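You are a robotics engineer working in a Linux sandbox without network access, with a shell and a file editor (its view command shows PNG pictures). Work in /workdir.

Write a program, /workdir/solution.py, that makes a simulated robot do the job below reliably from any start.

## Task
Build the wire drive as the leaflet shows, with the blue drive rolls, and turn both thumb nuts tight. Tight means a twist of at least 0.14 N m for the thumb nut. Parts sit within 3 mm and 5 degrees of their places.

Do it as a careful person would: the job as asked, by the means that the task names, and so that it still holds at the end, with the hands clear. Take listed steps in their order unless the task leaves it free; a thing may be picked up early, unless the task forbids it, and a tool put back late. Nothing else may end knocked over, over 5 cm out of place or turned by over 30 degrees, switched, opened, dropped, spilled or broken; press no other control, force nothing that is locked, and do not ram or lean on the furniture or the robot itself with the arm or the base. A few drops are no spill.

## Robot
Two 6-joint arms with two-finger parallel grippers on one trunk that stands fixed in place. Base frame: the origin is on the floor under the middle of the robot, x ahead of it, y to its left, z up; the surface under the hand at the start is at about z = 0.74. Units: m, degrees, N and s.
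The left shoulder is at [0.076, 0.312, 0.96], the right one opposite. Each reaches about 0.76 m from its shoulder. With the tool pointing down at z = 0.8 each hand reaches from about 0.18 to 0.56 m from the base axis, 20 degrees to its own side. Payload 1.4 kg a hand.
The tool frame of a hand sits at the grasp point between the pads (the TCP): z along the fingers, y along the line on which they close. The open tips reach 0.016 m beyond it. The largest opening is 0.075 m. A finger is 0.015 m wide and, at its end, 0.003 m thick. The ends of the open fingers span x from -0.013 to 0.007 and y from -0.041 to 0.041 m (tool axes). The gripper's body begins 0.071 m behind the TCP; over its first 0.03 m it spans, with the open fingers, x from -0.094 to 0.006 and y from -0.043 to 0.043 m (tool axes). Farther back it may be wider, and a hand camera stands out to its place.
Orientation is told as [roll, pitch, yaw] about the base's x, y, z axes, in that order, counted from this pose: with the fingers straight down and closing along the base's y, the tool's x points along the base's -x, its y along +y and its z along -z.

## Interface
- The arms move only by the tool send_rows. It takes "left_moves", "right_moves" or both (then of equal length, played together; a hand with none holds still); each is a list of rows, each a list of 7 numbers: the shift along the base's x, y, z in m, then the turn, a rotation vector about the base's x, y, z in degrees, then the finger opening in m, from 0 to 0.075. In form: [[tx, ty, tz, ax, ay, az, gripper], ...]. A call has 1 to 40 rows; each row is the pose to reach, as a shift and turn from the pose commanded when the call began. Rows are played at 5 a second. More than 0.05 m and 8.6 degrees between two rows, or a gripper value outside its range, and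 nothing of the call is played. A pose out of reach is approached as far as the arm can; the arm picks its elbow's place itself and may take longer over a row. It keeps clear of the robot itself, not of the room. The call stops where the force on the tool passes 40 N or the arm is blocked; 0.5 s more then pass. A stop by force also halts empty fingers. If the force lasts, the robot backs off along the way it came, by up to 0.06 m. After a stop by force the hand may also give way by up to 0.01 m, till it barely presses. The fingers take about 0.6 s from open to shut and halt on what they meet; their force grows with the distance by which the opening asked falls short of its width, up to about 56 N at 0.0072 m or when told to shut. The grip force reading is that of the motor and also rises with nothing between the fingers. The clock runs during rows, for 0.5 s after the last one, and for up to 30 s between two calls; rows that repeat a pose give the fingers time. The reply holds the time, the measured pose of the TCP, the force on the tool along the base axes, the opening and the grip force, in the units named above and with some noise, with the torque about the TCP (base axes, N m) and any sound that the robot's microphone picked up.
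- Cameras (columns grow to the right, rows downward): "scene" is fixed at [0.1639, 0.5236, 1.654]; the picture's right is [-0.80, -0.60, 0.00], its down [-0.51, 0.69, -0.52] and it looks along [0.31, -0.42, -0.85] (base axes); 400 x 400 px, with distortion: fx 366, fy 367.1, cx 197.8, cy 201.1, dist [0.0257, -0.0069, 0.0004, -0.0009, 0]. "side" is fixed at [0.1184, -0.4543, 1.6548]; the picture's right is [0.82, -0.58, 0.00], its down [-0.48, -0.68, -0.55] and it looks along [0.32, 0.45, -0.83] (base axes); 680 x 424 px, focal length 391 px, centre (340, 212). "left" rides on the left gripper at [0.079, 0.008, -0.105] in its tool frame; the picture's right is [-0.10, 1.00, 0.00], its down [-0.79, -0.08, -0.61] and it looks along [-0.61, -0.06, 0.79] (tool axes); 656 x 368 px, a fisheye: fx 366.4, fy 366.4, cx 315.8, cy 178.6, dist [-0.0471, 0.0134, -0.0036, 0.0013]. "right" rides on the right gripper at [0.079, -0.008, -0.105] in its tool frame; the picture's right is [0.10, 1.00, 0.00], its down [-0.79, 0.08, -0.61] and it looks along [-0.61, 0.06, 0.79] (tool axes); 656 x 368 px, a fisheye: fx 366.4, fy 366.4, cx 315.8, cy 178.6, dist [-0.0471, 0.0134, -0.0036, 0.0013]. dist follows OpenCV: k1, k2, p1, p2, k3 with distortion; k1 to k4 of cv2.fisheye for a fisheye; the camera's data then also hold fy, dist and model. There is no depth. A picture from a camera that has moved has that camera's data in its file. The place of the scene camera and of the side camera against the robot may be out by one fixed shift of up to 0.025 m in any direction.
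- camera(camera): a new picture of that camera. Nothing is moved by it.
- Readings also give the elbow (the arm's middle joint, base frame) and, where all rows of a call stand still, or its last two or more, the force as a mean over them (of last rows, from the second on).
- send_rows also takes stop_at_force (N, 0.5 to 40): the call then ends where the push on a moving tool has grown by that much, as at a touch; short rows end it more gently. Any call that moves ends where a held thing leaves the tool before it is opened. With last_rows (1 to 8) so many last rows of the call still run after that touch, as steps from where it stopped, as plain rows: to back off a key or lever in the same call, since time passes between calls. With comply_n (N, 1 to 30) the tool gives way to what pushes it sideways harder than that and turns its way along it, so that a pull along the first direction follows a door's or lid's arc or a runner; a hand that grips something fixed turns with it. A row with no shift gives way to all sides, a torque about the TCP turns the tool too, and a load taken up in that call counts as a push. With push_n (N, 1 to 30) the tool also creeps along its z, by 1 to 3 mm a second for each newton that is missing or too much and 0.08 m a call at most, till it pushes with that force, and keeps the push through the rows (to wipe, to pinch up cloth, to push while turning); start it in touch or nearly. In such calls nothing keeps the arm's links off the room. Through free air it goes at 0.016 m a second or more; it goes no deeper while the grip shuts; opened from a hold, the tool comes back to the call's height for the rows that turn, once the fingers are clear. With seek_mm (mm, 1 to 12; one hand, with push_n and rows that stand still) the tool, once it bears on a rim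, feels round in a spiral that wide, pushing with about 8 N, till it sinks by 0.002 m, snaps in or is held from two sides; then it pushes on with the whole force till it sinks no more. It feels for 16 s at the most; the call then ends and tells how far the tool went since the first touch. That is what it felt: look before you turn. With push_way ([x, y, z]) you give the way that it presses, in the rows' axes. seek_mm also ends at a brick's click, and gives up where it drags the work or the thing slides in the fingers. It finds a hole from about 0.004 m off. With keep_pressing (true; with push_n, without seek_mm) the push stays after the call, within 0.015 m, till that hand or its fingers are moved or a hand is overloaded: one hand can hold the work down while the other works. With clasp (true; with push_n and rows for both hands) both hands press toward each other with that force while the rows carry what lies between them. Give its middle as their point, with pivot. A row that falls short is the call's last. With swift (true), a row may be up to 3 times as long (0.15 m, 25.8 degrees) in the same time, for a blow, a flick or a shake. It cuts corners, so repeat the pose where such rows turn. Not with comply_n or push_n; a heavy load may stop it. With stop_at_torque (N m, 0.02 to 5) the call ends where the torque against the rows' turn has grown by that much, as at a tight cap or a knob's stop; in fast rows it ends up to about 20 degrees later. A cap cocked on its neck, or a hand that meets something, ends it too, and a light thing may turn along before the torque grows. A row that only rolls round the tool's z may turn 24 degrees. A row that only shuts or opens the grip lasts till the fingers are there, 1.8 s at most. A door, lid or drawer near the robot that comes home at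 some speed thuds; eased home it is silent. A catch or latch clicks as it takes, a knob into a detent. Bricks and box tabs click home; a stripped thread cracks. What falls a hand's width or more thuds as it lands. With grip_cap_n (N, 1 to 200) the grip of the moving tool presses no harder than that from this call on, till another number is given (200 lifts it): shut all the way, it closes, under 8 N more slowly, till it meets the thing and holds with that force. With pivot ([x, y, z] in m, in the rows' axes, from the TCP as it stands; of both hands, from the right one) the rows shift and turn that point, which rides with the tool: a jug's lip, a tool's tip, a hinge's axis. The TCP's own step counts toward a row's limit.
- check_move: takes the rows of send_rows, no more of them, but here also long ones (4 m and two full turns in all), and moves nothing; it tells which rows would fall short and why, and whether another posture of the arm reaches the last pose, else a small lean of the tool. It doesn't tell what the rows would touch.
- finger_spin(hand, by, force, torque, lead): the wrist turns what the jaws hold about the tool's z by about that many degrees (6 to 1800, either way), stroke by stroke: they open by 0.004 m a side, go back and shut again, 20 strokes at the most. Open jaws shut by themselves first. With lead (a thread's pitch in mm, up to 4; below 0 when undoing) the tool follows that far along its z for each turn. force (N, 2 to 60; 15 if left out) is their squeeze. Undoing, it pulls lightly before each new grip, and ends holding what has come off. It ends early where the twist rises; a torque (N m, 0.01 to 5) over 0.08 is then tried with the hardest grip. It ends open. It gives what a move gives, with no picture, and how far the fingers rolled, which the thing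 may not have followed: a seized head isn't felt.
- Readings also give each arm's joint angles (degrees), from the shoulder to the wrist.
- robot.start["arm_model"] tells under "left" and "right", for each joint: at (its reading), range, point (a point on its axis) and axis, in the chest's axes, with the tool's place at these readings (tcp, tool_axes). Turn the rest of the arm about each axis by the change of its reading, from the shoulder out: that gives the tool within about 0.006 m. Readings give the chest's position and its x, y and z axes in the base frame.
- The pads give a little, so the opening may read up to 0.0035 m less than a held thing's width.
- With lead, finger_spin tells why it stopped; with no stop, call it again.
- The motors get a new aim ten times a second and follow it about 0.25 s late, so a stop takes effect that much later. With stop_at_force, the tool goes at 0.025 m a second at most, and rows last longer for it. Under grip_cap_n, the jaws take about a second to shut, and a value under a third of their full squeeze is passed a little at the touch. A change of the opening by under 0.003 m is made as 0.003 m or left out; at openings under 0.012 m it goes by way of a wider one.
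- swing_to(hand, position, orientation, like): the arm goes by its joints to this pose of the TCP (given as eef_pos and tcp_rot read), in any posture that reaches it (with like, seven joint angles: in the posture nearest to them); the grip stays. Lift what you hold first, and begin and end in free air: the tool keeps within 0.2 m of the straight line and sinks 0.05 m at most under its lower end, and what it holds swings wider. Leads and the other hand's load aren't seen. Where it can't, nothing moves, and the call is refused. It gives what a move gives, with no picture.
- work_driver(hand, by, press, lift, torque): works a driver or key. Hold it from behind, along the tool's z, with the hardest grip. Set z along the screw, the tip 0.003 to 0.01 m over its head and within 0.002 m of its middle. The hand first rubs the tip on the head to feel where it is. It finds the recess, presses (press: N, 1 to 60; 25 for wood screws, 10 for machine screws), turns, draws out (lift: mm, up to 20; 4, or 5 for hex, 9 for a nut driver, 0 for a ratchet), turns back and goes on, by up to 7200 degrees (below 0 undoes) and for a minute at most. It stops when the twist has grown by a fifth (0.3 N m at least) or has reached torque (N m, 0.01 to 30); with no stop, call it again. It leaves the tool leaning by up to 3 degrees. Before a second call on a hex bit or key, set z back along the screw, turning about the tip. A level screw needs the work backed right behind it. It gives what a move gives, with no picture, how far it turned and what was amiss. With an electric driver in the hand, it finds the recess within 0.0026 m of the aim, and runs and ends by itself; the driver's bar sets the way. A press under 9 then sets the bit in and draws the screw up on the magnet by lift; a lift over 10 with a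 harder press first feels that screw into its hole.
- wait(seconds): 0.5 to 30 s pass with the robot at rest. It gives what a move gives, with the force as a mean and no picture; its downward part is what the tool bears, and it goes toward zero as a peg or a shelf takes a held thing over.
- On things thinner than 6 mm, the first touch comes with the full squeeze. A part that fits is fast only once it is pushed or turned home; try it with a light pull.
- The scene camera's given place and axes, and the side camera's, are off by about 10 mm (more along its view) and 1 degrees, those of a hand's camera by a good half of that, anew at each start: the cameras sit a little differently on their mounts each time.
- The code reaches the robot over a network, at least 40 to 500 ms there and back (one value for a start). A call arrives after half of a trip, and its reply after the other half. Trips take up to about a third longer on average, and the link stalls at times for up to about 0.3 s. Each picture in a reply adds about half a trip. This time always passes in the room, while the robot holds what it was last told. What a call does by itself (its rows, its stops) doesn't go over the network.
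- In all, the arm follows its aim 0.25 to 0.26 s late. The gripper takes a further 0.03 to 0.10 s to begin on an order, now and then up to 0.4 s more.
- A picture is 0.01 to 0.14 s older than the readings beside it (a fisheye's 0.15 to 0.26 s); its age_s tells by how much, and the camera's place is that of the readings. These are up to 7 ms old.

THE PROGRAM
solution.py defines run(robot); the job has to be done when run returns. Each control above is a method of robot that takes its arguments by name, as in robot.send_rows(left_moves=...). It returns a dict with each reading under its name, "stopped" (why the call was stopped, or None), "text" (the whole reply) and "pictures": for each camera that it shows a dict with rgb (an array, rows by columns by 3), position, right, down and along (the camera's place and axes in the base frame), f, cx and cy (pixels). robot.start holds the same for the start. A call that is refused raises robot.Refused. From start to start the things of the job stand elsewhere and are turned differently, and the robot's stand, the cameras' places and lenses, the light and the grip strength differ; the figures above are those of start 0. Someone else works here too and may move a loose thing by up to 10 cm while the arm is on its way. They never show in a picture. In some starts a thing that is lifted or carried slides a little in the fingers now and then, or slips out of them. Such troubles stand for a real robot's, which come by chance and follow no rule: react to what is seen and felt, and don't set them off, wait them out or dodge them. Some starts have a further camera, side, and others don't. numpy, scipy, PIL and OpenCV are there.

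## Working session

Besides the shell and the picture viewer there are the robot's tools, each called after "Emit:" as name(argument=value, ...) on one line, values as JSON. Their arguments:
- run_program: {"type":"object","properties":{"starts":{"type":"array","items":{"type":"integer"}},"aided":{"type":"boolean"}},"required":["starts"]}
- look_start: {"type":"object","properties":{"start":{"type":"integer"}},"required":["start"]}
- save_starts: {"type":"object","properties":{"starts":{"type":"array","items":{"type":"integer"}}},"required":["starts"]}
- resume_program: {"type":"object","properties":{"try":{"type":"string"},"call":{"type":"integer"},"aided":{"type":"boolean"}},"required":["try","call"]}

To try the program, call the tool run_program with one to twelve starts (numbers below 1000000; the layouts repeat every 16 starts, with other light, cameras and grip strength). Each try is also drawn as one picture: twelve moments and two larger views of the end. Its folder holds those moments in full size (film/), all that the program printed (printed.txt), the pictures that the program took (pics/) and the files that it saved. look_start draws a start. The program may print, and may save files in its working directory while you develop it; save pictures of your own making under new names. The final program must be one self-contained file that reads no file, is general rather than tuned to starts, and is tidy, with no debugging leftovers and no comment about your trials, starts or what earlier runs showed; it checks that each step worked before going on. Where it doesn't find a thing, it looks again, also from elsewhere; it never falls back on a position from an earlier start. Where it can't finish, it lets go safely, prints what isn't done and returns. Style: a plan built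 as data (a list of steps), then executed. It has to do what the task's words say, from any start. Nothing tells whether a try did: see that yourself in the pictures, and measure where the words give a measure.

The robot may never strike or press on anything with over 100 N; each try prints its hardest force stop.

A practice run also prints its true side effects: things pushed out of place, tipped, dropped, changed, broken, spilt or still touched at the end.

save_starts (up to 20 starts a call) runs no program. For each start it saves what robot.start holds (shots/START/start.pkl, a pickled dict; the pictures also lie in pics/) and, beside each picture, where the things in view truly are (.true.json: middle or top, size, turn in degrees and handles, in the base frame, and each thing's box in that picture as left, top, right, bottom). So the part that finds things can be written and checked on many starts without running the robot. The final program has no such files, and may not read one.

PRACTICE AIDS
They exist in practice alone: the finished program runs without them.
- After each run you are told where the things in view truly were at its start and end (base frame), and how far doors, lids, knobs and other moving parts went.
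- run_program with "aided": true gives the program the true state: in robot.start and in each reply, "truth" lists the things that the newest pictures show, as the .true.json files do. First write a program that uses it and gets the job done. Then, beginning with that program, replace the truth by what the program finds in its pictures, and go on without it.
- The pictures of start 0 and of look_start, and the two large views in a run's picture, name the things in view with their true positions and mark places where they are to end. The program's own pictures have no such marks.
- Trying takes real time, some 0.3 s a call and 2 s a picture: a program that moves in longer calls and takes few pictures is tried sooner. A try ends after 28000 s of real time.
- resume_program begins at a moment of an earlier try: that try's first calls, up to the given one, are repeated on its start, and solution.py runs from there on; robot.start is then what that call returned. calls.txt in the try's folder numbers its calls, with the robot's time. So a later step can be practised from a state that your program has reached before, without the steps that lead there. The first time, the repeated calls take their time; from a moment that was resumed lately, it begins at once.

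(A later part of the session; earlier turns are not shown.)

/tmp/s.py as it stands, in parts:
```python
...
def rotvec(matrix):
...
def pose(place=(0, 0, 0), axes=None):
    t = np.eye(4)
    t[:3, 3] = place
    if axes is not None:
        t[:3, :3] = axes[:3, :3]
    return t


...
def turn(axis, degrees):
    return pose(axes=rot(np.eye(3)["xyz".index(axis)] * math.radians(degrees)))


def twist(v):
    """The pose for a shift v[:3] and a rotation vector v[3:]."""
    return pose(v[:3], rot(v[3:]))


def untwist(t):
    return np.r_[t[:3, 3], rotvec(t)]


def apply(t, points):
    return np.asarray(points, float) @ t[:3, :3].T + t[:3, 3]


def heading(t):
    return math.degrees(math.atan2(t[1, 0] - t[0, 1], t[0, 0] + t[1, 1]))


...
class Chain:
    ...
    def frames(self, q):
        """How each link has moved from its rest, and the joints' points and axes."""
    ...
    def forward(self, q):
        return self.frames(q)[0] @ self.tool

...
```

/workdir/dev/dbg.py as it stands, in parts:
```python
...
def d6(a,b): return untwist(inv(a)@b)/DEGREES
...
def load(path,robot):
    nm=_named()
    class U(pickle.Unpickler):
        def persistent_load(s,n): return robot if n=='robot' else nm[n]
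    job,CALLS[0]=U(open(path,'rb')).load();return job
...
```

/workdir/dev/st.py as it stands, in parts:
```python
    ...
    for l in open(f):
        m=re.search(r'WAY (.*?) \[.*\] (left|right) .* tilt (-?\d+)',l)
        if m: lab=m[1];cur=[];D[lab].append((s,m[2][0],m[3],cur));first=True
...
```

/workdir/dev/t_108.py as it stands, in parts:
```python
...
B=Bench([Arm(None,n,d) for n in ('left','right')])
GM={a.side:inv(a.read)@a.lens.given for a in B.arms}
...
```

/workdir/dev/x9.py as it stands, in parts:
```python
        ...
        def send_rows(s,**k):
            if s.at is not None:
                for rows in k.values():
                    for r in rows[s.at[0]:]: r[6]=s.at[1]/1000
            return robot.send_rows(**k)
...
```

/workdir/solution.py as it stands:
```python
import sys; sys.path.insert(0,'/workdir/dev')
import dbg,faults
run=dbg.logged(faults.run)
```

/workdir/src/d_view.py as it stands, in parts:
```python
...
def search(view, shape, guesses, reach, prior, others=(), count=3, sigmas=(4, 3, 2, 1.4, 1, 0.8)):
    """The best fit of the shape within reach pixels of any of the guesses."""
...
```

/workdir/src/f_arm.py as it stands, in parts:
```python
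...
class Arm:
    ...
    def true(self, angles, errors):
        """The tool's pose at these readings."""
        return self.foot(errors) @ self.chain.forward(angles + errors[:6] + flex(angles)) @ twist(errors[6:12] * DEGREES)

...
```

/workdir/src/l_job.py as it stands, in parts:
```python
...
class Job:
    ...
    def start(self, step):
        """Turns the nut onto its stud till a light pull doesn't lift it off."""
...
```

```bash
cd /workdir; cat >> dev/t_108.py <<'E'
from scipy.optimize import least_squares
S=[s for s in B.sights if s[0].side=='left'];arm=B.arms[0]
print('mount',d6(GM['left'],arm.mount),'right',d6(GM['right'],B.arms[1].mount))
def solve(scale,extra=None,ne=0):
    def f(x):
        P_=pose(B.plate[:3,3],turn('z',heading(B.plate)));out=[]
        for m,ang,s,w in S:
            a=ang+(extra(ang,x[17:]) if extra else 0)
            out.append(np.linalg.cholesky(w).T@untwist(s@inv(m.true(a,x[:17]))@P_))
        return np.r_[np.concatenate(out),(x[:17]-USUAL_ERRORS)/ERROR_SPREADS/scale,x[17:]/3]
    r=least_squares(f,np.r_[arm.errors,np.zeros(ne)]);print('chi2',(r.fun[:6*len(S)].reshape(-1,6)**2).sum(1).round(),r.x)
solve(np.ones(17));solve(np.r_[np.ones(6),np.full(6,10),np.ones(5)]);solve(np.full(17,10))
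solve(np.ones(17),lambda a,x:x*(a-np.array([20,30,80,50,90,0]))/57,6)
solve(np.ones(17),lambda a,x:x[:6]*np.sin(np.radians(a))+x[6:]*np.cos(np.radians(a)),12)
E
cd dev; python3 t_108.py | tail -7; cd ..; grep -h " spot .* 30 " runs/046_*/out.txt | sed 's/.*30 [0-9.]* \[//; s/\]//' | awk '{d=sqrt($1*$1+$2*$2); print int(d)}' | sort -n | uniq -c
```

```text
mount [-1.63 -6.31  5.22 -0.4  -0.13 -0.14] right [-2.58  0.39 10.93  0.1   0.25  0.49]
chi2 [ 26. 104.  94.  37.  67. 154. 158. 103.  18.  51.  14.  21. 111.] [-0.14  1.53 -0.26  6.05  0.45 -5.32 -0.94  5.01 -0.84  0.8   0.01 -0.09  6.36 -0.32 -0.99  0.08 -1.49]
chi2 [ 27. 106. 108.  40.  68. 146. 155. 103.  14.  50.  14.  23. 102.] [-0.15  1.36 -0.18  6.01  0.44 -2.14 -0.91  7.66  0.17  0.87 -0.02  3.07  6.4  -0.41  0.22  0.17 -1.38]
chi2 [ 24. 106. 103.  39.  72. 152. 149. 105.  14.  48.  14.  22. 103.] [-0.13  1.66 -0.29  6.03  0.45 -5.31 -0.83  5.2  -0.16  0.84  0.04 -0.1   6.28 -0.34 -0.55  0.06 -1.61]
chi2 [ 28.  59.  69.  35.  36.  87. 122.  45.  17.  59.  22.  29.  90.] [-0.03  2.89 -2.74  6.74  0.32 -5.15 -1.75  3.58 -1.53  0.59  0.   -0.04  0.29  4.02 -1.97  0.15 -1.2  -1.3  -0.7   0.15 -0.17 -0.19 -0.36]
chi2 [ 7. 22. 20. 38.  3. 18. 19. 14.  7. 19. 18. 11.  6.] [-0.48  1.41  2.57 -1.33 -0.45 -5.21 -2.06  1.5  -2.98  0.38  0.19  0.03  2.31  5.17 -6.01  0.17 -1.46 -1.44 -0.72 -5.51  6.07  0.65 -0.39  1.04  1.79 -0.06  5.86  0.39
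  0.31]
     24 0
     53 1
     55 2
     29 3
     19 4
      7 5
      2 6
      5 7
      2 8
      1 9
      3 12
```

```bash
cd /workdir; cat >> dev/t_108.py <<'E'
print('-----')
Pt=pose((503,50,790),turn('z',-90))
for m,ang,s,w in S:
    tool=Pt@s;read=m.chain.forward(ang)
    sw=turn('z',math.degrees(math.atan2(*(apply(read,m.chain.wrist)-m.chain.base)[1::-1])))[:3,:3]
    print(ang.round(),'pitch %.0f'%ang[1:4].sum(),'read',read[:3,3].round(),'true-read',(tool-read)[:3,3].round(1),'in swivel',(sw.T@(tool-read)[:3,3]).round(1),'rot',(sw.T@np.degrees(rotvec(tool@inv(read)))).round(1))
E
cd dev; python3 t_108.py | sed -n '/-----/,$p'; cd ..; grep -h STOCK runs/04[0-9]_*/out.txt | cut -c1-120
```

```text
-----
[ 27.  -5. 108.  59.  90.  -1.] pitch 161 read [310. 169. 987.] true-read [ 6.5 13.6 -4.3] in swivel [-0.5 15.  -4.3] rot [ 1.9  6.1 -4.4]
[28. 28. 76. 59. 89. -0.] pitch 163 read [434.  94. 950.] true-read [ 6.2 16.1 -3.9] in swivel [-2.2 17.1 -3.9] rot [ 2.1  6.1 -4.3]
[ 12.  48.  57.  69.  60. -86.] pitch 174 read [531. 152. 890.] true-read [ 1.5  5.  -4. ] in swivel [ 0.4  5.2 -4. ] rot [ 0.8  3.2 -4.1]
[  5.  22. 103.  34.  55. -59.] pitch 159 read [469. 200. 887.] true-read [ 3.4  2.1 -8.5] in swivel [ 3.2  2.4 -8.5] rot [ 1.9  3.  -3.7]
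[ 29.  -2. 135.   3.  89.   5.] pitch 136 read [377. 118. 897.] true-read [  7.4  15.3 -16.5] in swivel [ -0.9  17.  -16.5] rot [ 3.9  6.2 -3.2]
[ 53.  20. 105.  33. 123.  69.] pitch 158 read [360.  -2. 894.] true-read [12.6 24.  -9.6] in swivel [-11.5  24.6  -9.6] rot [ 1.9  9.6 -3.5]
[ 17.  69.  35.  67. 105.  82.] pitch 171 read [584. 136. 804.] true-read [-16.   16.1  -7.7] in swivel [-20.1  10.6  -7.7] rot [ 0.8  7.7 -4.5]
[12. 35. 59. 72. 90.  6.] pitch 166 read [485. 200. 976.] true-read [-0.8  7.6 -4.2] in swivel [-2.5  7.2 -4.2] rot [ 1.5  6.  -4.7]
[ 21.  -1. 111.  64.  89. -64.] pitch 175 read [325. 237. 952.] true-read [ 5.7  6.1 -3. ] in swivel [ 3.1  7.8 -3. ] rot [ 0.6  5.7 -4.5]
[-12.  36.  58.  71.  90.   6.] pitch 165 read [497. 387. 972.] true-read [-4.1 -5.3 -2.3] in swivel [-5.1 -4.4 -2.3] rot [ 1.3  6.1 -4.5]
[-16.   2. 111.  62.  90. -66.] pitch 175 read [321. 414. 942.] true-read [  1.9 -15.   -8.6] in swivel [ -2.2 -14.9  -8.6] rot [-0.2  5.2 -4.3]
[-24.   9. 110.  62.  90.   5.] pitch 181 read [296. 399. 916.] true-read [  2.  -11.9   2.4] in swivel [ -2.9 -11.7   2.4] rot [-0.6  5.6 -4.8]
[15. 69. 39. 61. 94. 36.] pitch 169 read [568. 147. 788.] true-read [-11.2  16.1  -4.9] in swivel [-15.   12.6  -4.9] rot [ 1.1  6.8 -4.5]
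[40 104s] STOCK 19 views; plate [495.15  46.33 790.65] -90.17 leaflet [659.81 101.14 739.97] -88.06 bare 135 lost [] res
[42 108s] STOCK 20 views; plate [499.37  44.87 790.61] -90.30 leaflet [763.36  33.25 739.58] -86.64 bare 163 lost ['smal
[78 144s] STOCK 19 views; plate [498.56  43.1  790.54] -90.68 leaflet [752.86 157.68 739.96] -100.26 bare 161 lost [] re
[86 152s] STOCK 21 views; plate [510.21  52.41 790.23] -89.45 leaflet [774.94  44.38 740.1 ] -85.86 bare 163 lost [] res
[78 150s] STOCK 19 views; plate [500.07  51.8  789.64] -89.72 leaflet [725.94 112.27 739.47] -87.66 bare 151 lost [] res
[78 163s] STOCK 19 views; plate [492.12  45.56 790.85] -90.29 leaflet [730.64 138.   740.93] -86.74 bare 159 lost [] res
[78 158s] STOCK 19 views; plate [499.09  48.16 790.53] -89.93 leaflet [730.4  -17.42 739.92] -78.32 bare 155 lost [] res
[78 156s] STOCK 19 views; plate [485.81  51.67 790.92] -90.40 leaflet [673.98 -46.92 741.31] -89.31 bare 142 lost [] res
[81 151s] STOCK 20 views; plate [484.24  46.85 791.49] -90.68 leaflet [710.75  72.1  741.28] -94.81 bare 122 lost [] res
[80 156s] STOCK 19 views; plate [498.9   51.17 790.57] -89.96 leaflet [689.48 194.58 740.01] -100.96 bare 148 lost [] re
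[78 178s] STOCK 19 views; plate [505.09  54.62 790.52] -89.44 leaflet [728.3  101.06 740.79] -91.98 bare 151 lost [] res
[78 144s] STOCK 19 views; plate [498.35  53.86 790.58] -89.60 leaflet [691.44 161.2  740.23] -98.65 bare 145 lost [] res
[81 141s] STOCK 20 views; plate [497.93  46.01 790.67] -90.40 leaflet [754.36  19.76 740.61] -90.96 bare 163 lost [] res
[75 139s] STOCK 18 views; plate [504.83  44.22 790.04] -90.53 leaflet [717.58 -27.43 739.87] -91.72 bare 153 lost [] res
[70 142s] STOCK 17 views; plate [ 385.32 -323.4   789.8 ] -135.48 leaflet [ 563.74 -389.99  739.87] -138.34 bare 117 los
[77 133s] STOCK 19 views; plate [511.69  52.2  790.32] -89.95 leaflet [777.13  42.12 740.28] -86.35 bare 163 lost [] res
```

```bash
cd /workdir; cat > dev/t_err.py <<'E'
from dbg import *
import re
for r in sorted(glob.glob('/workdir/runs/04[0-9]_*')):
    cks=sorted(glob.glob(r+'/ck_*.pkl'),key=lambda p:int(p.split('_')[-1][:-4]))
    if not cks: continue
    try: J=load(cks[0],None)
    except Exception as e: print(r,e);continue
    print(r[-12:],J.bench.plate[:3,3],[len([s for s in J.bench.sights if s[0] is a]) for a in J.bench.arms])
    for a in J.bench.arms: print('   ',a.side[0],a.errors[:6].round(1),a.errors[6:9].round(1),a.errors[12:].round(1))
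    side=None;out=[]
    for l in open(r+'/out.txt'):
        if ' WAY ' in l: side=re.search(r'\] (left|right) ',l[15:]).group(1)[0];pos=re.findall(r'\[([^\]]*)\]',l)[1];tilt=re.search(r'tilt (\S+)',l).group(1)
        if ' spot ' in l and ' 30 ' in l:
            v=np.array(re.findall(r'\[([^\]]*)\]',l)[1].split(),float)
            if norm(v[:2])>4.5: out.append('%s(%s)t%s:%.0f,%.0f'%(side,pos.replace('.','').replace('  ',' '),tilt,v[0],v[1]))
    print('     ',out)
E
cd dev; python3 t_err.py
```

```text
Traceback (most recent call last):
  File "/workdir/dev/t_err.py", line 4, in <module>
    cks=sorted(glob.glob(r+'/ck_*.pkl'),key=lambda p:int(p.split('_')[-1][:-4]))
  File "/workdir/dev/t_err.py", line 4, in <lambda>
    cks=sorted(glob.glob(r+'/ck_*.pkl'),key=lambda p:int(p.split('_')[-1][:-4]))
                                                     ~~~^^^^^^^^^^^^^^^^^^^^^^^
ValueError: invalid literal for int() with base 10: 'drop'
```

```bash
cd /workdir; sed -i "s#glob.glob(r+'/ck_\*.pkl')#glob.glob(r+'/ck_[0-9]*.pkl')#; s#runs/04\[0-9\]_#runs/0[34][0-9]_#" dev/t_err.py; cd dev; python3 t_err.py 2>&1 | cut -c1-200
```

```text
/030_start49 [498.6   53.85 790.44] [6, 5]
    l [ 0.2 -0.7  0.8  1.4  1.9 -1.4] [-2.3 -0.  -3.6] [ 1.9 -1.4 -5.7 -0.1 -0.8]
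    r [ 0.3 -0.6  0.7 -0.4  0.3 -0.2] [-2.1 -0.1 -4.1] [-1.9  1.4 -5.4 -0.3 -1. ]
      ['l(525 226)t24:4,-2']
/030_start51 [505.65  44.02 790.23] [6, 5]
    l [ 0.2 -0.4  0.2 -4.5 -1.2 -2.2] [-2.1  0.6 -2.8] [-15.4   0.4  -1.9   0.   -0.8]
    r [-0.3 -0.6  0.9  3.5  1.1 -0.2] [-2.3  0.2 -3.6] [15.4 -0.4 -7.7 -0.3 -1. ]
      []
/030_start53 [495.06  46.14 790.7 ] [6, 5]
    l [-0.2 -0.6  0.5  2.7 -3.2 -1. ] [-2.3 -0.5 -3.8] [ 6.6  4.  -8.   0.2 -0.9]
    r [ 0.  -0.8  0.9 -0.   0.3  1.2] [-2.8 -0.2 -4.2] [-6.6 -4.  -5.   0.2 -0.6]
      ['l(489 419)t16:1,-5']
/030_start54 [492.66  49.91 790.5 ] [6, 5]
    l [-0.  -0.7  0.9  0.9 -0.8  0.1] [-2.5  0.  -3.9] [-3.4  2.4 -5.4  0.  -0.7]
    r [-0.1 -0.3  0.4  2.4 -1.2 -0.6] [-0.8  0.3 -4.2] [ 3.4 -2.4 -6.1 -0.1 -0.9]
      ['r( 559 -306)t16:-3,4', 'l(653 380)t32:1,-5']
/030_start55 [497.6   42.73 790.26] [6, 5]
    l [ 0.3 -0.5  0.7 -2.5 -2.1  1.1] [-2.7  0.1 -4. ] [-10.8   3.4  -3.4   0.2  -0.9]
    r [ 0.  -0.2  0.5  4.3  0.9 -0.4] [-1.6  0.3 -3.4] [10.8 -3.4 -6.5 -0.3 -0.9]
      ['r( 527 -350)t16:-1,6', 'l(525 190)t24:3,-4']
/030_start57 [500.04  49.91 790.12] [6, 5]
    l [-0.1 -0.6  0.7  0.5 -0.1  4. ] [-2.4 -0.  -3.7] [ 0.4  2.  -5.2 -0.  -0.8]
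    r [-0.1 -0.4  0.7 -0.5 -1.4 -2.6] [-1.2 -0.1 -4. ] [-0.4 -2.  -3.6 -0.1 -0.9]
      []
/030_start61 [499.93  46.51 790.56] [6, 5]
    l [ 0.4 -0.7  1.1  0.4  0.5  2.3] [-2.3  0.3 -4.5] [ 3.3 -0.6 -4.7 -0.  -0.8]
    r [ 0.5 -1.5  1.9 -3.2 -1.9 -3. ] [ 2.7 -2.5 -5.2] [-3.3  0.6 -7.3 -0.1 -1.7]
      ['r( 547 -286)t24:4,-8', 'l(377 27)t16:-6,4', 'r( 331 -253)t24:3,9', 'l(380 29)t16:-6,6', 'r( 612 -132)t32:11,1', 'l(413 144)t24:5,0', 'l(620 364)t24:-7,3', 'r(542 -64)t40:3,6', 'r( 718 -215)t52
/030_start72 [ 385.13 -323.78  789.92] [5, 6]
    l [-0.2 -0.5  1.2 -1.6 -1.7 -0.5] [-1.7  0.4 -4.1] [-4.7 -0.8 -3.9  0.1 -1.1]
    r [-0.4 -0.6  1.2  1.6  0.1 -2.6] [-1.6 -0.1 -4.5] [ 4.7  0.8 -3.6  0.3 -0.6]
      ['r( 504 -270)t24:12,-3', 'r( 504 -269)t24:12,-3', 'r( 504 -270)t24:12,-3', 'r( 505 -269)t24:-5,-4']
/032_start61 [499.93  46.51 790.56] [6, 5]
    l [ 0.4 -0.7  1.1  0.4  0.5  2.3] [-2.3  0.3 -4.5] [ 3.3 -0.6 -4.7 -0.  -0.8]
    r [ 0.5 -1.5  1.9 -3.2 -1.9 -3. ] [ 2.7 -2.5 -5.2] [-3.3  0.6 -7.3 -0.1 -1.7]
      ['r( 331 -253)t24:4,9']
/033_start54 [492.3   50.19 790.56] [6, 5]
    l [ 0.  -0.7  1.   0.9 -0.8  0.2] [-2.3 -0.1 -3.9] [-3.4  2.7 -5.3 -0.  -0.8]
    r [-0.1 -0.5  0.5  2.4 -1.2 -0.5] [-1.3  0.2 -4.3] [ 3.4 -2.7 -6.6 -0.1 -0.9]
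      ['r( 559 -307)t24:-2,5']
/033_start61 [500.49  46.61 790.61] [6, 5]
    l [ 0.3 -0.6  1.1  0.3  0.5  2.4] [-2.2  0.3 -4.2] [ 3.3 -1.  -3.8 -0.  -0.8]
    r [ 0.4 -1.7  2.1 -3.4 -2.1 -3.3] [ 3.4 -2.8 -5.1] [-3.3  1.  -8.5 -0.1 -1.9]
      ['r( 548 -284)t24:4,-10', 'l(378 27)t16:-3,4', 'r( 622 -139)t32:1,7', 'r( 333 -250)t24:1,5', 'l(377 24)t16:-1,7', 'l(413 144)t24:5,0', 'r(551 -69)t40:-3,-5', 'r( 724 -200)t52:2,6']
039_start100 [497.49 -47.68 790.1 ] [5, 6]
    l [ 0.8 -0.3  0.3  1.7  1.2 -0.7] [-1.  -0.2 -3.6] [ 4.2  2.5 -5.4 -0.  -0.9]
    r [ 1.  -0.7  0.7 -0.8  0.6  1. ] [-1.1  0.3 -4.1] [-4.2 -2.5 -3.3  0.1 -0.6]
      ['l(421 262)t32:2,-6', 'r( 624 -348)t24:-1,5', 'l(599 160)t24:5,-1', 'r( 610 -248)t32:-0,-7', 'r( 726 -255)t52:-6,-4']
039_start101 [495.35  46.42 790.73] [6, 5]
    l [-0.2 -0.6  0.5  2.8 -3.2 -1.3] [-2.  -0.1 -3.7] [ 6.8  3.6 -8.2  0.1 -0.9]
    r [-0.  -0.9  1.  -0.2  0.2  1.3] [-2.7  0.1 -4.4] [-6.8 -3.6 -5.   0.1 -0.6]
      ['r( 544 -343)t32:0,5']
039_start102 [493.83  50.74 790.53] [6, 5]
    l [-0.2 -0.7  0.9  0.9 -0.8  0. ] [-2.   0.  -3.6] [-2.7  2.1 -4.6  0.  -0.8]
    r [-0.2 -0.6  0.5  2.3 -1.2 -0.7] [-2.9  0.1 -3.9] [ 2.7 -2.1 -7.1 -0.2 -0.8]
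      ['r( 610 -158)t32:-1,5']
039_start103 [497.75  42.8  790.19] [6, 5]
    l [ 0.2 -0.5  0.8 -2.5 -2.1  1.2] [-2.2  0.1 -3.6] [-10.3   2.8  -3.1   0.2  -0.9]
    r [-0.1 -0.2  0.5  4.3  1.  -0.4] [-1.3 -0.  -3.4] [10.3 -2.8 -6.2 -0.2 -0.9]
      ['r( 526 -349)t16:-2,6', 'l(525 190)t24:3,-4']
039_start104 [ 385.76 -324.14  789.89] [5, 6]
    l [-0.3 -0.2  0.9 -1.6 -1.7 -0.4] [-2.   0.7 -3.7] [-5.7 -0.8 -3.1  0.1 -1.2]
    r [-0.5 -0.7  1.2  1.7  0.1 -2.7] [-1.6 -0.5 -4.6] [ 5.7  0.8 -4.1  0.3 -0.5]
      []
039_start109 [500.46  40.23 789.73] [6, 4]
    l [ 1.1 -0.2  1.6 -0.3  0.7  2.7] [-1.   1.1 -3.5] [ 7.1 -2.9 -0.3 -0.1 -0.9]
    r [ 1.3 -0.8  2.1 -2.7  2.  -0.8] [ 0.6  0.5 -4.6] [-7.1  2.9 -5.8  0.5 -0.8]
      ['l(391 250)t16:-0,9', 'r( 530 -307)t24:2,14', 'r( 522 -271)t24:8,12']
045_start103 [498.56  43.1  790.54] [6, 5]
    l [ 0.  -0.4  0.7 -2.4 -2.1  1.1] [-1.9  0.3 -3.3] [-10.5   1.7  -2.3   0.2  -0.9]
    r [-0.3 -0.6  0.3  4.7  1.  -0.6] [-2.1  0.1 -4.1] [10.5 -1.7 -9.5 -0.3 -0.8]
      ['r( 525 -350)t16:1,5', 'l(670 194)t40:4,2', 'r( 661 -254)t28:-8,8', 'r( 672 -250)t32:6,-3']
045_start109 [510.21  52.41 790.23] [6, 5]
    l [-0.1 -0.7  1.1  0.4  0.6  3.1] [-2.4  0.1 -4. ] [11.2  1.8 -4.5  0.1 -0.8]
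    r [ 0.3 -0.1 -0.8 -3.3 -0.5 -4.2] [-2.6 -0.1 -3.7] [-11.2  -1.8  -5.2  -0.3  -0.6]
      []
046_start105 [500.07  51.8  789.64] [6, 5]
    l [-0.2 -0.2  1.3 -0.3 -0.   4. ] [-0.3  0.9 -3. ] [ 0.8  1.   0.1 -0.1 -0.9]
    r [-0.1 -0.6  0.6 -0.4 -1.4 -2.6] [-2.1  0.  -4. ] [-0.8 -1.  -5.5 -0.2 -0.8]
      ['r( 522 -299)t16:-5,0', 'l(395 -78)t24:3,-6', 'r(542 -70)t24:-1,-4']
046_start106 [492.12  45.56 790.85] [6, 5]
    l [ 0.3 -0.6  0.8  3.   0.1  3.9] [-2.5  0.2 -3.7] [ 4.6  0.1 -6.3  0.2 -0.9]
    r [ 0.4 -0.9  0.7  1.5  2.7  1.4] [-1.9 -0.1 -4. ] [-4.6 -0.1 -7.8 -0.1 -0.9]
      ['l(498 179)t16:4,3']
046_start107 [499.09  48.16 790.53] [6, 5]
    l [ 0.7 -0.6  0.6 -1.1  2.   2.7] [-2.3 -0.2 -3.9] [-6.6 -0.4 -3.1 -0.  -0.7]
    r [ 0.5 -0.5 -0.1  3.4  2.4  1.6] [-2.1 -0.3 -3.7] [ 6.6  0.4 -8.7 -0.  -0.8]
      ['l(572 285)t32:5,7', 'r(569 -61)t36:4,-1']
046_start110 [484.24  46.85 791.49] [6, 5]
    l [-0.1 -0.5  0.4  5.6 -0.5  0.6] [-3.2  0.5 -3.9] [ 3.7 -1.8 -9.4  0.2 -0.7]
    r [-0.  -0.7  0.2  4.5  1.8 -0.7] [-2.3  0.4 -3.5] [-3.7  1.8 -9.3 -0.1 -0.8]
      ['l( 401 -149)t24:0,-5', 'r( 504 -219)t16:-1,6', 'l(554 210)t24:8,-1', 'l(466 316)t-8:-4,-4', 'r( 580 -254)t24:-6,-4', 'l(338 183)t8:2,-7', 'r( 401 -164)t24:-1,5']
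046_start111 [498.9   51.17 790.57] [6, 5]
    l [ 0.2 -0.7  0.5 -0.3  0.8 -0.9] [-2.2  0.3 -3.8] [-4.7  0.1 -5.  -0.1 -0.8]
    r [ 0.  -0.7  0.3  2.  -0.2 -0.3] [-1.8  0.2 -4.1] [ 4.7 -0.1 -7.1 -0.  -0.7]
      ['l(501 225)t16:2,-4', 'r( 558 -332)t24:-2,5', 'r( 639 -266)t28:-2,-8', 'r( 642 -137)t32:2,-9']
046_start112 [505.09  54.62 790.52] [6, 5]
    l [ 0.3 -0.8  0.2  0.   2.1 -0.6] [-2.5 -0.1 -4.3] [-0.3 -0.2 -6.2 -0.2 -0.4]
    r [ 0.3 -0.7  0.3 -0.8  0.1  1.6] [-2.5 -0.5 -3.6] [ 0.3  0.2 -5.5  0.  -0.7]
      ['l(639 380)t32:5,3', 'r( 623 -121)t28:5,-1']
046_start113 [498.35  53.86 790.58] [6, 5]
    l [ 0.2 -0.8  0.8  1.5  1.8 -1.2] [-2.3 -0.1 -4.1] [ 2.1 -1.3 -6.4 -0.  -0.8]
    r [ 0.3 -0.6  0.6 -0.3  0.3 -0.2] [-1.9 -0.1 -4. ] [-2.1  1.3 -5.7 -0.3 -1. ]
      ['r( 616 -222)t24:-3,-5']
046_start114 [497.93  46.01 790.67] [6, 5]
    l [-0.8 -0.4  0.6  2.9 -3.5 -0.5] [-2.6  0.2 -4.1] [ 8.4  1.8 -6.4  0.2 -0.7]
    r [-0.5 -0.7  0.5 -0.9 -0.8 -3. ] [-2.4  0.1 -3.8] [-8.4 -1.8 -6.4 -0.4 -1.1]
      ['r( 619 -190)t28:-3,7']
046_start115 [504.83  44.22 790.04] [6, 5]
    l [ 0.3 -0.3  0.3 -4.5 -1.1 -1.9] [-2.   0.1 -2.7] [-15.5   1.6  -1.3   0.   -0.8]
    r [-0.1 -0.5  0.9  3.4  1.1 -0.4] [-2.3  0.3 -3.5] [15.5 -1.6 -6.9 -0.3 -1. ]
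      ['r( 543 -305)t24:0,5', 'l(386 264)t24:3,4', 'l(375 28)t36:-3,7', 'r(414 -91)t28:-4,-12', 'r(414 -91)t28:-5,-0', 'r( 592 -247)t16:-4,2', 'l(399 -81)t24:5,1']
046_start120 [ 385.32 -323.4   789.8 ] [5, 6]
    l [-0.3 -0.4  1.2 -1.7 -1.7 -0.4] [-1.9  0.5 -3.9] [-5.1 -0.4 -3.1  0.1 -1.1]
    r [-0.4 -0.5  1.2  1.6 -0.1 -2.5] [-0.9  0.1 -3.9] [ 5.1  0.4 -3.5  0.1 -0.7]
      []
046_start125 [511.69  52.2  790.32] [6, 5]
    l [-0.4 -0.8  0.9  0.7  0.5  2. ] [-2.7  0.8 -4.2] [11.5 -0.1 -6.   0.1 -0.8]
    r [ 0.  -0.1 -0.7 -3.5 -0.5 -4.1] [-2.5  0.  -3.9] [-11.5   0.1  -4.3  -0.4  -0.6]
      ['l(390 73)t24:1,5']
```

```bash
cd /workdir; grep -E "WAY|plate \[|locate| 30 0" runs/046_start110/out.txt | sed 's/sight.*plate/sight plate/' | cut -c1-150 | awk '/sight plate/{c++; if(c>2) next} /WAY/{c=0} {print}' | head -70
```

```text
[81 151s] STOCK 20 views; plate [484.24  46.85 791.49] -90.68 leaflet [710.75  72.1  741.28] -94.81 bare 122 lost [] res [0.77 0.58 0.49 0.18 0.12 0.1
[81 151s] WAY small gear [349. 112.] left 0.19 tilt 8 closing 330 9.8 
[86 178s] spot small gear 30 0.61 [-0.07 -2.23 -1.84 -0.44  0.25 -2.55]
[95 196s] sight plate [ 1.65  1.65 -1.6 ] 
[97 200s] sight plate [ 0.34  2.7  -1.14] 
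[106 222s] WAY left large gear [346. 316.] left 0.27 tilt 16 closing 0 10.2 
[110 234s] spot large gear 30 0.67 [ 0.99  2.19 -0.22 -0.11 -0.05 -0.07]
[124 260s] WAY left large gear [341. 306.] left 0.28 tilt 16 closing 0 10.2 
[128 273s] spot large gear 30 0.64 [ 1.21 -0.19  0.29 -0.11 -0.38 -0.04]
[135 288s] sight plate [ 2.24 -0.15 -0.66] 
[137 292s] sight plate [1.   0.88 0.12] 
[146 316s] WAY right large gear [451. 163.] left 1.08 tilt 24 closing 270 10.2 
[150 325s] spot large gear 30 0.58 [-1.8  -0.73 -0.09 -0.29  0.18 -0.87]
[157 340s] sight plate [-0.14  1.14 -0.43] 
[159 344s] sight plate [-0.4   1.67 -0.07] 
[168 368s] WAY left blue roll [ 401. -149.] left 2.45 tilt 24 closing 300 2.0 
[172 379s] spot blue drive roll 30 0.75 [ 0.1  -4.87 -0.97 -0.91  0.07 -0.21]
[179 395s] sight plate [-0.5   1.78  0.31] 
[181 399s] sight plate [ 0.91  0.72 -0.43] 
[195 438s] WAY right blue roll [ 522. -291.] right 2.18 tilt 16 closing 0 2.0 
[200 452s] spot blue drive roll 30 0.70 [ 1.82  3.66 -0.06 -0.02 -0.02  0.  ]
[209 472s] sight plate [-2.01 -0.54 -0.65] 
[211 476s] sight plate [-0.99  0.45 -0.32] 
[220 498s] WAY left thumb nut [ 440. -277.] right 1.79 tilt 28 closing 0 3.5 
[224 510s] spot thumb nut 30 0.50 [ 0.35  2.86 -0.37 -0.03  0.08 -0.  ]
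[231 527s] sight plate [-2.17 -1.5  -0.48] 
[233 531s] sight plate [-1.19 -0.25  0.12] 
[303 724s] WAY right thumb nut [ 504. -219.] right 1.30 tilt 16 closing 15 3.5 
[308 738s] spot thumb nut 30 0.45 [-0.52  5.83  0.44  1.47 -0.03  1.45]
[315 754s] sight plate [-2.21 -0.32 -0.34] 
[317 758s] sight plate [ 0.19  1.29 -0.21] 
[394 959s] WAY middle guide [554. 210.] left 3.57 tilt 24 closing 0 20.0 
[398 970s] spot middle guide 30 0.53 [ 7.57 -0.66  0.34 -0.27 -1.56  0.46]
[410 998s] sight plate [ 2.8   0.28 -0.02] 
[412 1002s] sight plate [ 1.36  0.89 -0.06] 
[465 1163s] WAY middle guide [361.  31.] left 2.55 tilt 24 closing 0 20.0 
[469 1170s] spot middle guide 30 0.68 [-3.19 -1.28 -2.33 -0.25  1.33 -0.32]
[476 1184s] sight plate [ 0.38  1.41 -0.59] 
[478 1188s] sight plate [1.14 1.11 0.11] 
[525 1337s] WAY middle guide [362.  30.] left 2.55 tilt 24 closing 0 20.0 
[529 1343s] spot middle guide 30 0.68 [-0.11 -0.44 -2.09 -0.11  0.67 -0.42]
[538 1362s] sight plate [ 0.4   1.2  -0.54] 
[540 1366s] sight plate [ 0.47  1.17 -0.22] 
[549 1388s] WAY inlet guide [466. 316.] left 4.88 tilt -8 closing 180 20.0 
[553 1399s] spot inlet guide 30 0.50 [-3.83 -3.59 -1.78 -0.67  0.68  1.52]
[567 1430s] sight plate [-1.54 -1.72 -2.51] 
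[569 1434s] sight plate [-3.16 -1.22 -2.05] 
[583 1473s] WAY left pressure arm [553. 369.] left 0.53 tilt 16 closing 90 30.0 
[588 1484s] spot left pressure arm 30 0.63 [-2.2   1.1  -0.32 -0.02 -0.11 -0.53]
[596 1501s] sight plate [0.06 2.8  0.36] 
[598 1506s] locate 0.27 0.56 1056.28 [-2.05  4.59  0.73  0.13  0.06  0.24]
[598 1506s] sight plate [-0.83  2.42  0.37] 
[608 1537s] WAY right pressure arm [654. 249.] left 1.82 tilt 32 closing 90 30.0 
[612 1545s] spot right pressure arm 30 0.60 [-2.35  0.71  0.7   0.01  0.12  0.81]
[619 1561s] sight plate [0.05 0.07 0.99] 
[621 1566s] sight plate [-1.   -0.26  1.24] 
[635 1604s] WAY left tensioner [ 580. -254.] right 3.79 tilt 24 closing 120 11.0 RELAY [337. -81.] lean 0>0
[640 1625s] spot tensioner 30 0.51 [-5.76 -4.32  0.78 -0.53  1.36  0.37]
[664 1678s] WAY left tensioner [571. -78.] right 4.08 tilt 28 closing 105 11.0 RELAY [339. 182.] lean 0>0
[668 1698s] spot tensioner 30 0.50 [-2.02  1.45 -0.32  0.13  0.29 -0.97]
[677 1719s] sight plate [-0.44 -0.8  -0.75] 
[682 1732s] WAY left tensioner [338. 183.] left 3.76 tilt 8 closing 105 11.0 
[687 1752s] spot tensioner 30 0.49 [ 2.17 -6.86  1.48 -1.22 -0.41  0.3 ]
[696 1772s] sight plate [ 0.39  0.05 -1.62] 
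[698 1777s] sight plate [ 0.46 -0.3  -1.1 ] 
[712 1815s] WAY right tensioner [ 394. -134.] right 9.50 tilt 58 closing 0 13.600000000000001 RELAY [ 402. -160.] lean 90>3
[716 1832s] spot tensioner 30 0.48 [ 1.15  3.2   2.05  1.27 -0.04 -0.22]
[723 1850s] sight plate [ 0.47  1.55 -4.01] 
[742 1895s] WAY right tensioner [ 401. -164.] right 3.06 tilt 24 closing 90 15.7 
[746 1909s] spot tensioner 30 0.48 [-0.94  4.94 -0.32  0.57  0.1  -0.27]
```

```bash
cd /workdir; python3 - <<'E'
import cv2,numpy as np
ims=[cv2.resize(cv2.imread(f'runs/046_start108/film/{n}.png')[60:290,200:430],None,fx=2.8,fy=2.8,interpolation=cv2.INTER_CUBIC) for n in ('10_246s','11_269s')]
cv2.imwrite('v/a.png',np.hstack(ims))
E
cat dev/build.py; cat dev/faults.py
```

```text
"""python3 dev/build.py [dev|final|resume ...] writes solution.py"""
import glob,sys,re,ast
mode=sys.argv[1]
if mode=='dev':
    src="import sys; sys.path.insert(0,'/workdir/dev')\nimport dbg\nrun=dbg.logged(dbg.L.run)\n"
elif mode=='resume':
    src="import sys; sys.path.insert(0,'/workdir/dev')\nimport dbg\nrun=dbg.logged(lambda r: dbg.resume('/workdir/runs/%s/ck_%s.pkl',r,%s))\n"%tuple(sys.argv[2:5])
elif mode=='x':
    src="import sys; sys.path.insert(0,'/workdir/dev')\nimport dbg,%s\nrun=dbg.logged(%s.run)\n"%(sys.argv[2],sys.argv[2])
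else:
    src=''.join(open(f).read() for f in sorted(glob.glob('/workdir/src/*.py')))
    src=''.join(l for l in src.splitlines(True) if not re.match(r'\s*LOG\(',l))
    assert 'LOG' not in src
    ast.parse(src)
open(sys.argv[2] if mode=='to' else '/workdir/solution.py','w').write(src)
"""Practice only: brings about rare troubles at some start numbers so that their handling can be watched."""
from dbg import *
S=START[0]
def arm_off(label,deg,skip):
    fit0,review0=L.Job.fit,L.Job.review
    done=[]
    def check_(J,step):
        th=J.bench.fitted[step.label];J.unfit(step,J.plate@th.place)
        o=holds(J.bench,th,th.place,PLACING_GAP);J.take(Way(*o[0],th,th.place),TIGHT_GAP,from_mat=False);J.sight()
        J.lower(J.plate@step.seat@turn('z',deg),0.7);J.bench.fitted[step.label]=Thing(step.kind,step.seat);J.let_go(J.load.grip.width+7);print('FAULT turned',label,deg)
    def fit(J,step):
        if step.locks==label and skip: step.locks=None
        fit0(J,step)
        if step.label==label and not done: done.append(1);check_(J,step)
    L.Job.fit=fit
def tip(kind,axis,toward=0):
    take0=L.Job.take;done=[]
    def take(J,way,gap,from_mat=True):
        take0(J,way,gap,from_mat)
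        if way.thing.kind is kind and not done:
            done.append(1);th=way.thing;arm=J.arm;B=J.bench
            p=th.place.copy();p[:3,3]+=unit((B.plate[:3,3]-p[:3,3])*(1,1,0))*toward
            opts=[]
            for a,yaw,h in itertools.product((-52,52),range(0,360,20),(3,10,18)):
                e=shift(z=h)@p@turn('z',yaw)@kind.tipped(np.eye(3)[axis]*math.radians(a));t=e@inv(arm.load.held)
                opts.append((cost_of(B,arm,t,50,None)+h/5+10*(B.room(apply(e,kind.shape.skin))<5),t))
            c,t=min(opts,key=lambda o:o[0]);print('FAULT tip',kind.name,c)
            if c<math.inf:
                B.travel(arm,t);arm.grip(arm.opening+22);arm.go(arm.drawn_in(shift(z=50)@arm.aim));arm.opening=0
                raise Trouble('fault')
    L.Job.take=take
def setup():
    if S==112: arm_off('left pressure arm',7,True)
    if S==113: arm_off('right pressure arm',18,False)
    if S==114: tip(MIDDLE_GUIDE,0,10);tip(NUT,0)
    if S==115: tip(TENSIONER,1);tip(INLET_GUIDE,0)
    if S==120: tip(SMALL_GEAR,0);tip(MIDDLE_GUIDE,1)
def run(robot):
    setup();L.run(robot)
```

View /workdir/v/a.png

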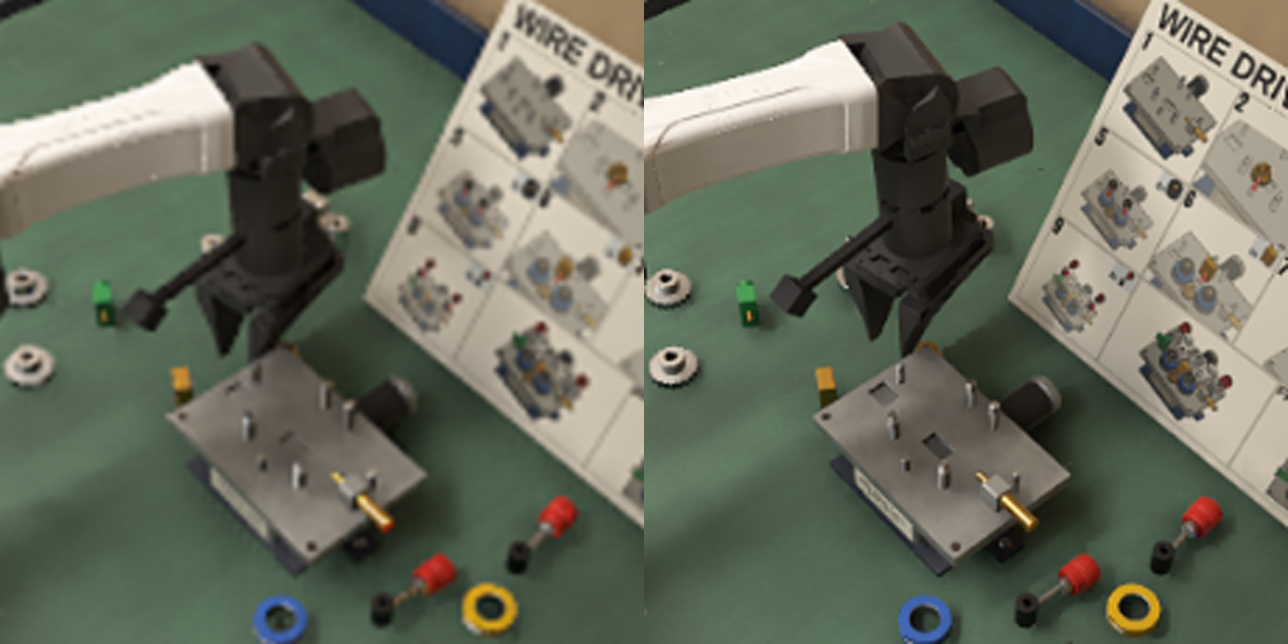

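```bash
cd /workdir; cat > solution.py <<'E'
def show(t,o):
    print(t,o.get('stopped'),o['left_eef_pos'],o['left_tcp_rot'],'F',o['left_contact_force'],'M',o['left_moment'],o['left_joint angles'],o['left_opening'])
def run(robot):
    show('start',robot.start);print(robot.start['text'])
    show('wait',robot.wait(seconds=1))
    robot.camera(camera='left');robot.camera(camera='scene');robot.camera(camera='side')
    g=robot.start['left_opening']
    for k in range(8):
        show('up',robot.send_rows(left_moves=[[0,0,0.005,0,0,0,g],[0,0,0.01,0,0,0,g],[0,0,0.01,0,0,0,g],[0,0,0.01,0,0,0,g]]))
        robot.camera(camera='left')
    robot.camera(camera='scene');robot.camera(camera='side')
E
```

```text
(no output)
```

Emit:
resume_program(try="046_start108", call=105)

```text
start 108: the program ran to its end; ended at 253 s after 22 calls; force stops 0; side effects: none; picture: runs/048_start108/film.png
truly, at the start (base frame, m): small gear middle [0.579, 0.155, 0.749], turned -74.0 degrees; large gear middle [0.403, 0.287, 0.75], turned -81.0 degrees; drive roll middle [0.41, -0.045, 0.746], turned -58.0 degrees; left-hand pressure arm middle [0.691, 0.259, 0.761], turned -84.0 degrees; tensioner middle [0.502, -0.091, 0.752], turned -93.0 degrees; large gear middle [0.45, 0.368, 0.75], turned -69.0 degrees; drive roll middle [0.54, -0.303, 0.746], turned -57.0 degrees; right-hand pressure arm middle [0.599, 0.256, 0.761], turned -69.0 degrees; tensioner middle [0.614, -0.121, 0.752], turned -83.0 degrees; middle wire guide middle [0.484, 0.174, 0.757], turned -119.0 degrees; inlet guide middle [0.489, 0.296, 0.757], turned -119.0 degrees; thumb nut middle [0.603, -0.255, 0.747], turned -55.0 degrees; thumb nut middle [0.516, -0.219, 0.747], turned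 -106.0 degrees; drive roll middle [0.463, -0.215, 0.746], turned -90.0 degrees
truly, at the end (base frame, m): small gear middle [0.579, 0.155, 0.749], turned -74.0 degrees; large gear middle [0.403, 0.287, 0.75], turned -81.0 degrees; drive roll middle [0.41, -0.045, 0.746], turned -58.0 degrees; left-hand pressure arm middle [0.691, 0.259, 0.761], turned -84.0 degrees; tensioner middle [0.502, -0.091, 0.752], turned -93.0 degrees; large gear middle [0.45, 0.368, 0.75], turned -69.0 degrees; drive roll middle [0.54, -0.303, 0.746], turned -57.0 degrees; right-hand pressure arm middle [0.599, 0.256, 0.761], turned -69.0 degrees; tensioner middle [0.614, -0.121, 0.752], turned -83.0 degrees; middle wire guide middle [0.484, 0.174, 0.757], turned -119.0 degrees; inlet guide middle [0.489, 0.296, 0.757], turned -119.0 degrees; thumb nut middle [0.603, -0.255, 0.747], turned -55.0 degrees; thumb nut middle [0.516, -0.219, 0.747], turned -106.0 degrees; leaflet middle [0.782, -0.045, 0.873], turned -89.0 degrees; drive roll middle [0.538, -0.14, 0.746], turned -90.0 degrees; drive roll middle [0.463, -0.215, 0.746], turned -90.0 degrees
88, 0.1348, 0.8493] [-13.1, -15.9, 24.3] F [2.7, -0.1, 1.1] M [-0.04, 0.0, -0.02] [14.2, 65.3, 0.0, 34.7, 59.4, 89.4, 36.7] 0.0323
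time_s: 235.9
left_eef_pos: [0.5988, 0.1348, 0.8493]
left_tcp_rot: [-13.1, -15.9, 24.3]
left_contact_force: [2.7, -0.1, 1.1]
left_moment: [-0.04, 0.0, -0.02]
left_opening: 0.0323
left_gripper_force: 0.1
left_joint angles: [14.2, 65.3, 0.0, 34.7, 59.4, 89.4, 36.7]
left_elbow: [0.3121, 0.236, 1.0699]
right_eef_pos: [0.2812, -0.478, 0.9878]
right_tcp_rot: [0.0, -1.3, -35.6]
right_contact_force: [0.0, -0.4, -0.3]
right_moment: [0.04, 0.0, -0.01]
right_opening: 0.075
right_gripper_force: 0.0
right_joint angles: [-38.4, 11.0, 0.0, 90.5, 77.2, 89.9, -2.8]
right_elbow: [0.1151, -0.3441, 1.2189]
left joints allow a turn about the tool's z of: [160.0, -80.0]
chest position: [-0.0, 0.0, 0.9601]
chest axes: [[1.0, 0.0, 0.0], [0.0, 1.0, 0.0], [0.0, 0.0, 1.0]]
stops so far: 3
stopped in row 11 (left hand): the arm was blocked (hand on something outside); the commanded pose is now the measured one
wait None [0.6, 0.1349, 0.8474] [-13.0, -16.2, 24.3] F [4.0, -0.4, 0.9] M [-0.01, 0.03, 0.0] [14.2, 65.6, 0.0, 34.6, 59.1, 89.6, 36.7] 0.0324
up None [0.6026, 0.1334, 0.8683] [-14.1, -17.7, 24.6] F [-2.2, 0.7, -0.3] M [-0.02, -0.05, 0.0] [14.3, 63.8, 0.0, 33.9, 59.9, 89.8, 36.7] 0.0324
up None [0.5788, 0.1394, 0.8509] [-10.0, -12.8, 23.5] F [-17.5, 3.9, -4.3] M [-0.01, -0.02, 0.01] [14.3, 64.1, 0.0, 36.0, 63.7, 89.8, 36.7] 0.0324
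up stopped in row 3 (left hand): the arm was blocked; the commanded pose is now the measured one [0.5567, 0.1455, 0.811] [-5.9, -7.3, 22.8] F [-0.4, 0.5, -1.4] M [0.04, -0.02, -0.01] [14.3, 67.0, 0.0, 38.9, 64.7, 89.7, 36.7] 0.0324
up None [0.5608, 0.1447, 0.8302] [-6.7, -8.4, 22.9] F [4.1, -1.2, 0.0] M [-0.03, 0.04, 0.02] [14.2, 66.2, 0.0, 36.2, 67.0, 89.7, 36.7] 0.0324
up None [0.5622, 0.1442, 0.8511] [-7.5, -9.5, 23.0] F [-3.5, 0.6, -0.8] M [-0.02, 0.0, -0.01] [14.3, 64.4, 0.0, 34.9, 68.6, 89.7, 36.7] 0.0324
up None [0.569, 0.1429, 0.859] [-8.6, -10.9, 23.2] F [-6.5, 1.9, -0.4] M [-0.03, -0.09, -0.01] [14.2, 64.4, 0.0, 33.3, 68.5, 89.7, 36.7] 0.0324
up stopped in row 4 (left hand): the arm was blocked; the commanded pose is now the measured one [0.5702, 0.143, 0.823] [-7.8, -10.0, 23.0] F [4.0, -1.4, 0.5] M [-0.02, -0.01, -0.02] [14.2, 66.8, 0.0, 36.6, 63.9, 89.8, 36.6] 0.0324
up None [0.5708, 0.1429, 0.8395] [-8.1, -10.5, 23.1] F [3.2, -1.1, -0.1] M [-0.01, -0.05, -0.02] [14.2, 66.1, 0.0, 34.3, 66.3, 89.8, 36.6] 0.0324
```

```bash
cd /workdir; cat >> dev/t_108.py <<'E'
print('=====')
ch=B.arms[0].chain;print(ch.links,ch.shoulder,ch.base,ch.wrist,ch.range)
rd=pose((598.8,134.8,849.3),rpy((-13.1,-15.9,24.3)));print(ch.solve(rd),ch.frames(np.array([14.2,65.3,34.7,59.4,89.4,36.7]))[1][2])
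for m,ang,s,w in sorted(S,key=lambda s:-s[1][2]):
    tool=Pt@s@inv(twist(np.r_[-1.1,0.2,-4,0,0,0]*DEGREES));q=m.chain.solve(tool)
    print(ang.round(),q.round(1),(q-ang).round(1))
E
cd dev; python3 t_108.py | sed -n '/=====/,$p'
```

```text
=====
[263.95 252.23  73.99] (960.0999999999999+19.998389251943703j) [ 60. 300.   0.] [ -43.99   -0.06 -166.3 ] [[-148.  173.]
 [ -88.  118.]
 [   2.  175.]
 [ -88.   88.]
 [   2.  178.]
 [-118.  118.]]
[14.17 65.54 34.35 59.63 89.35 36.76] [ 311.87  236.27 1070.39]
[ 29.  -2. 135.   3.  89.   5.] [ 26.7   3.9 130.6   8.   88.6  -1.1] [-2.   6.  -4.3  4.6 -0.4 -6.6]
[ 21.  -1. 111.  64.  89. -64.] [ 20.1   4.5 107.8  68.2  89.8 -70. ] [-1.2  5.3 -3.7  4.1  0.4 -5.7]
[-16.   2. 111.  62.  90. -66.] [-12.9   6.  109.8  64.1  89.3 -67.3] [ 2.8  4.1 -1.4  2.5 -0.4 -1.5]
[-24.   9. 110.  62.  90.   5.] [-21.   13.2 106.4  67.1  89.2   2.6] [ 2.7  4.4 -3.6  4.7 -0.6 -2.1]
[ 27.  -5. 108.  59.  90.  -1.] [ 25.6   0.2 103.9  63.5  89.9  -7.1] [-1.9  5.4 -3.8  4.4  0.3 -6.6]
[ 53.  20. 105.  33. 123.  69.] [ 49.4  24.5 100.1  37.9 122.8  60.7] [-3.4  4.3 -4.4  4.9 -0.3 -8.6]
[  5.  22. 103.  34.  55. -59.] [  5.2  27.4  97.1  40.4  55.4 -64. ] [ 0.3  5.1 -5.9  6.4  0.7 -4.5]
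[28. 28. 76. 59. 89. -0.] [27.  34.1 67.9 66.7 89.5 -6.4] [-1.4  6.  -7.8  8.   0.7 -6.1]
[12. 35. 59. 72. 90.  6.] [12.3 41.9 49.1 80.7 90.4  1.2] [-0.2  7.  -9.7  8.7  0.6 -5.1]
[-12.  36.  58.  71.  90.   6.] [-10.6  43.   47.7  80.2  90.9   2.2] [ 1.1  6.6 -9.9  9.3  0.6 -3.5]
[ 12.  48.  57.  69.  60. -86.] [ 11.8  55.5  45.5  78.9  60.4 -91.4] [ -0.3   7.1 -11.5  10.1   0.6  -5.1]
[15. 69. 39. 61. 94. 36.] [14.3 84.2 11.2 79.9 94.1 30.5] [ -0.8  14.8 -27.7  19.3   0.4  -5.5]
[ 17.  69.  35.  67. 105.  82.] [ 16.5  83.2   9.8  84.7 105.2  76.4] [ -0.9  13.8 -25.6  18.    0.4  -5.7]
```

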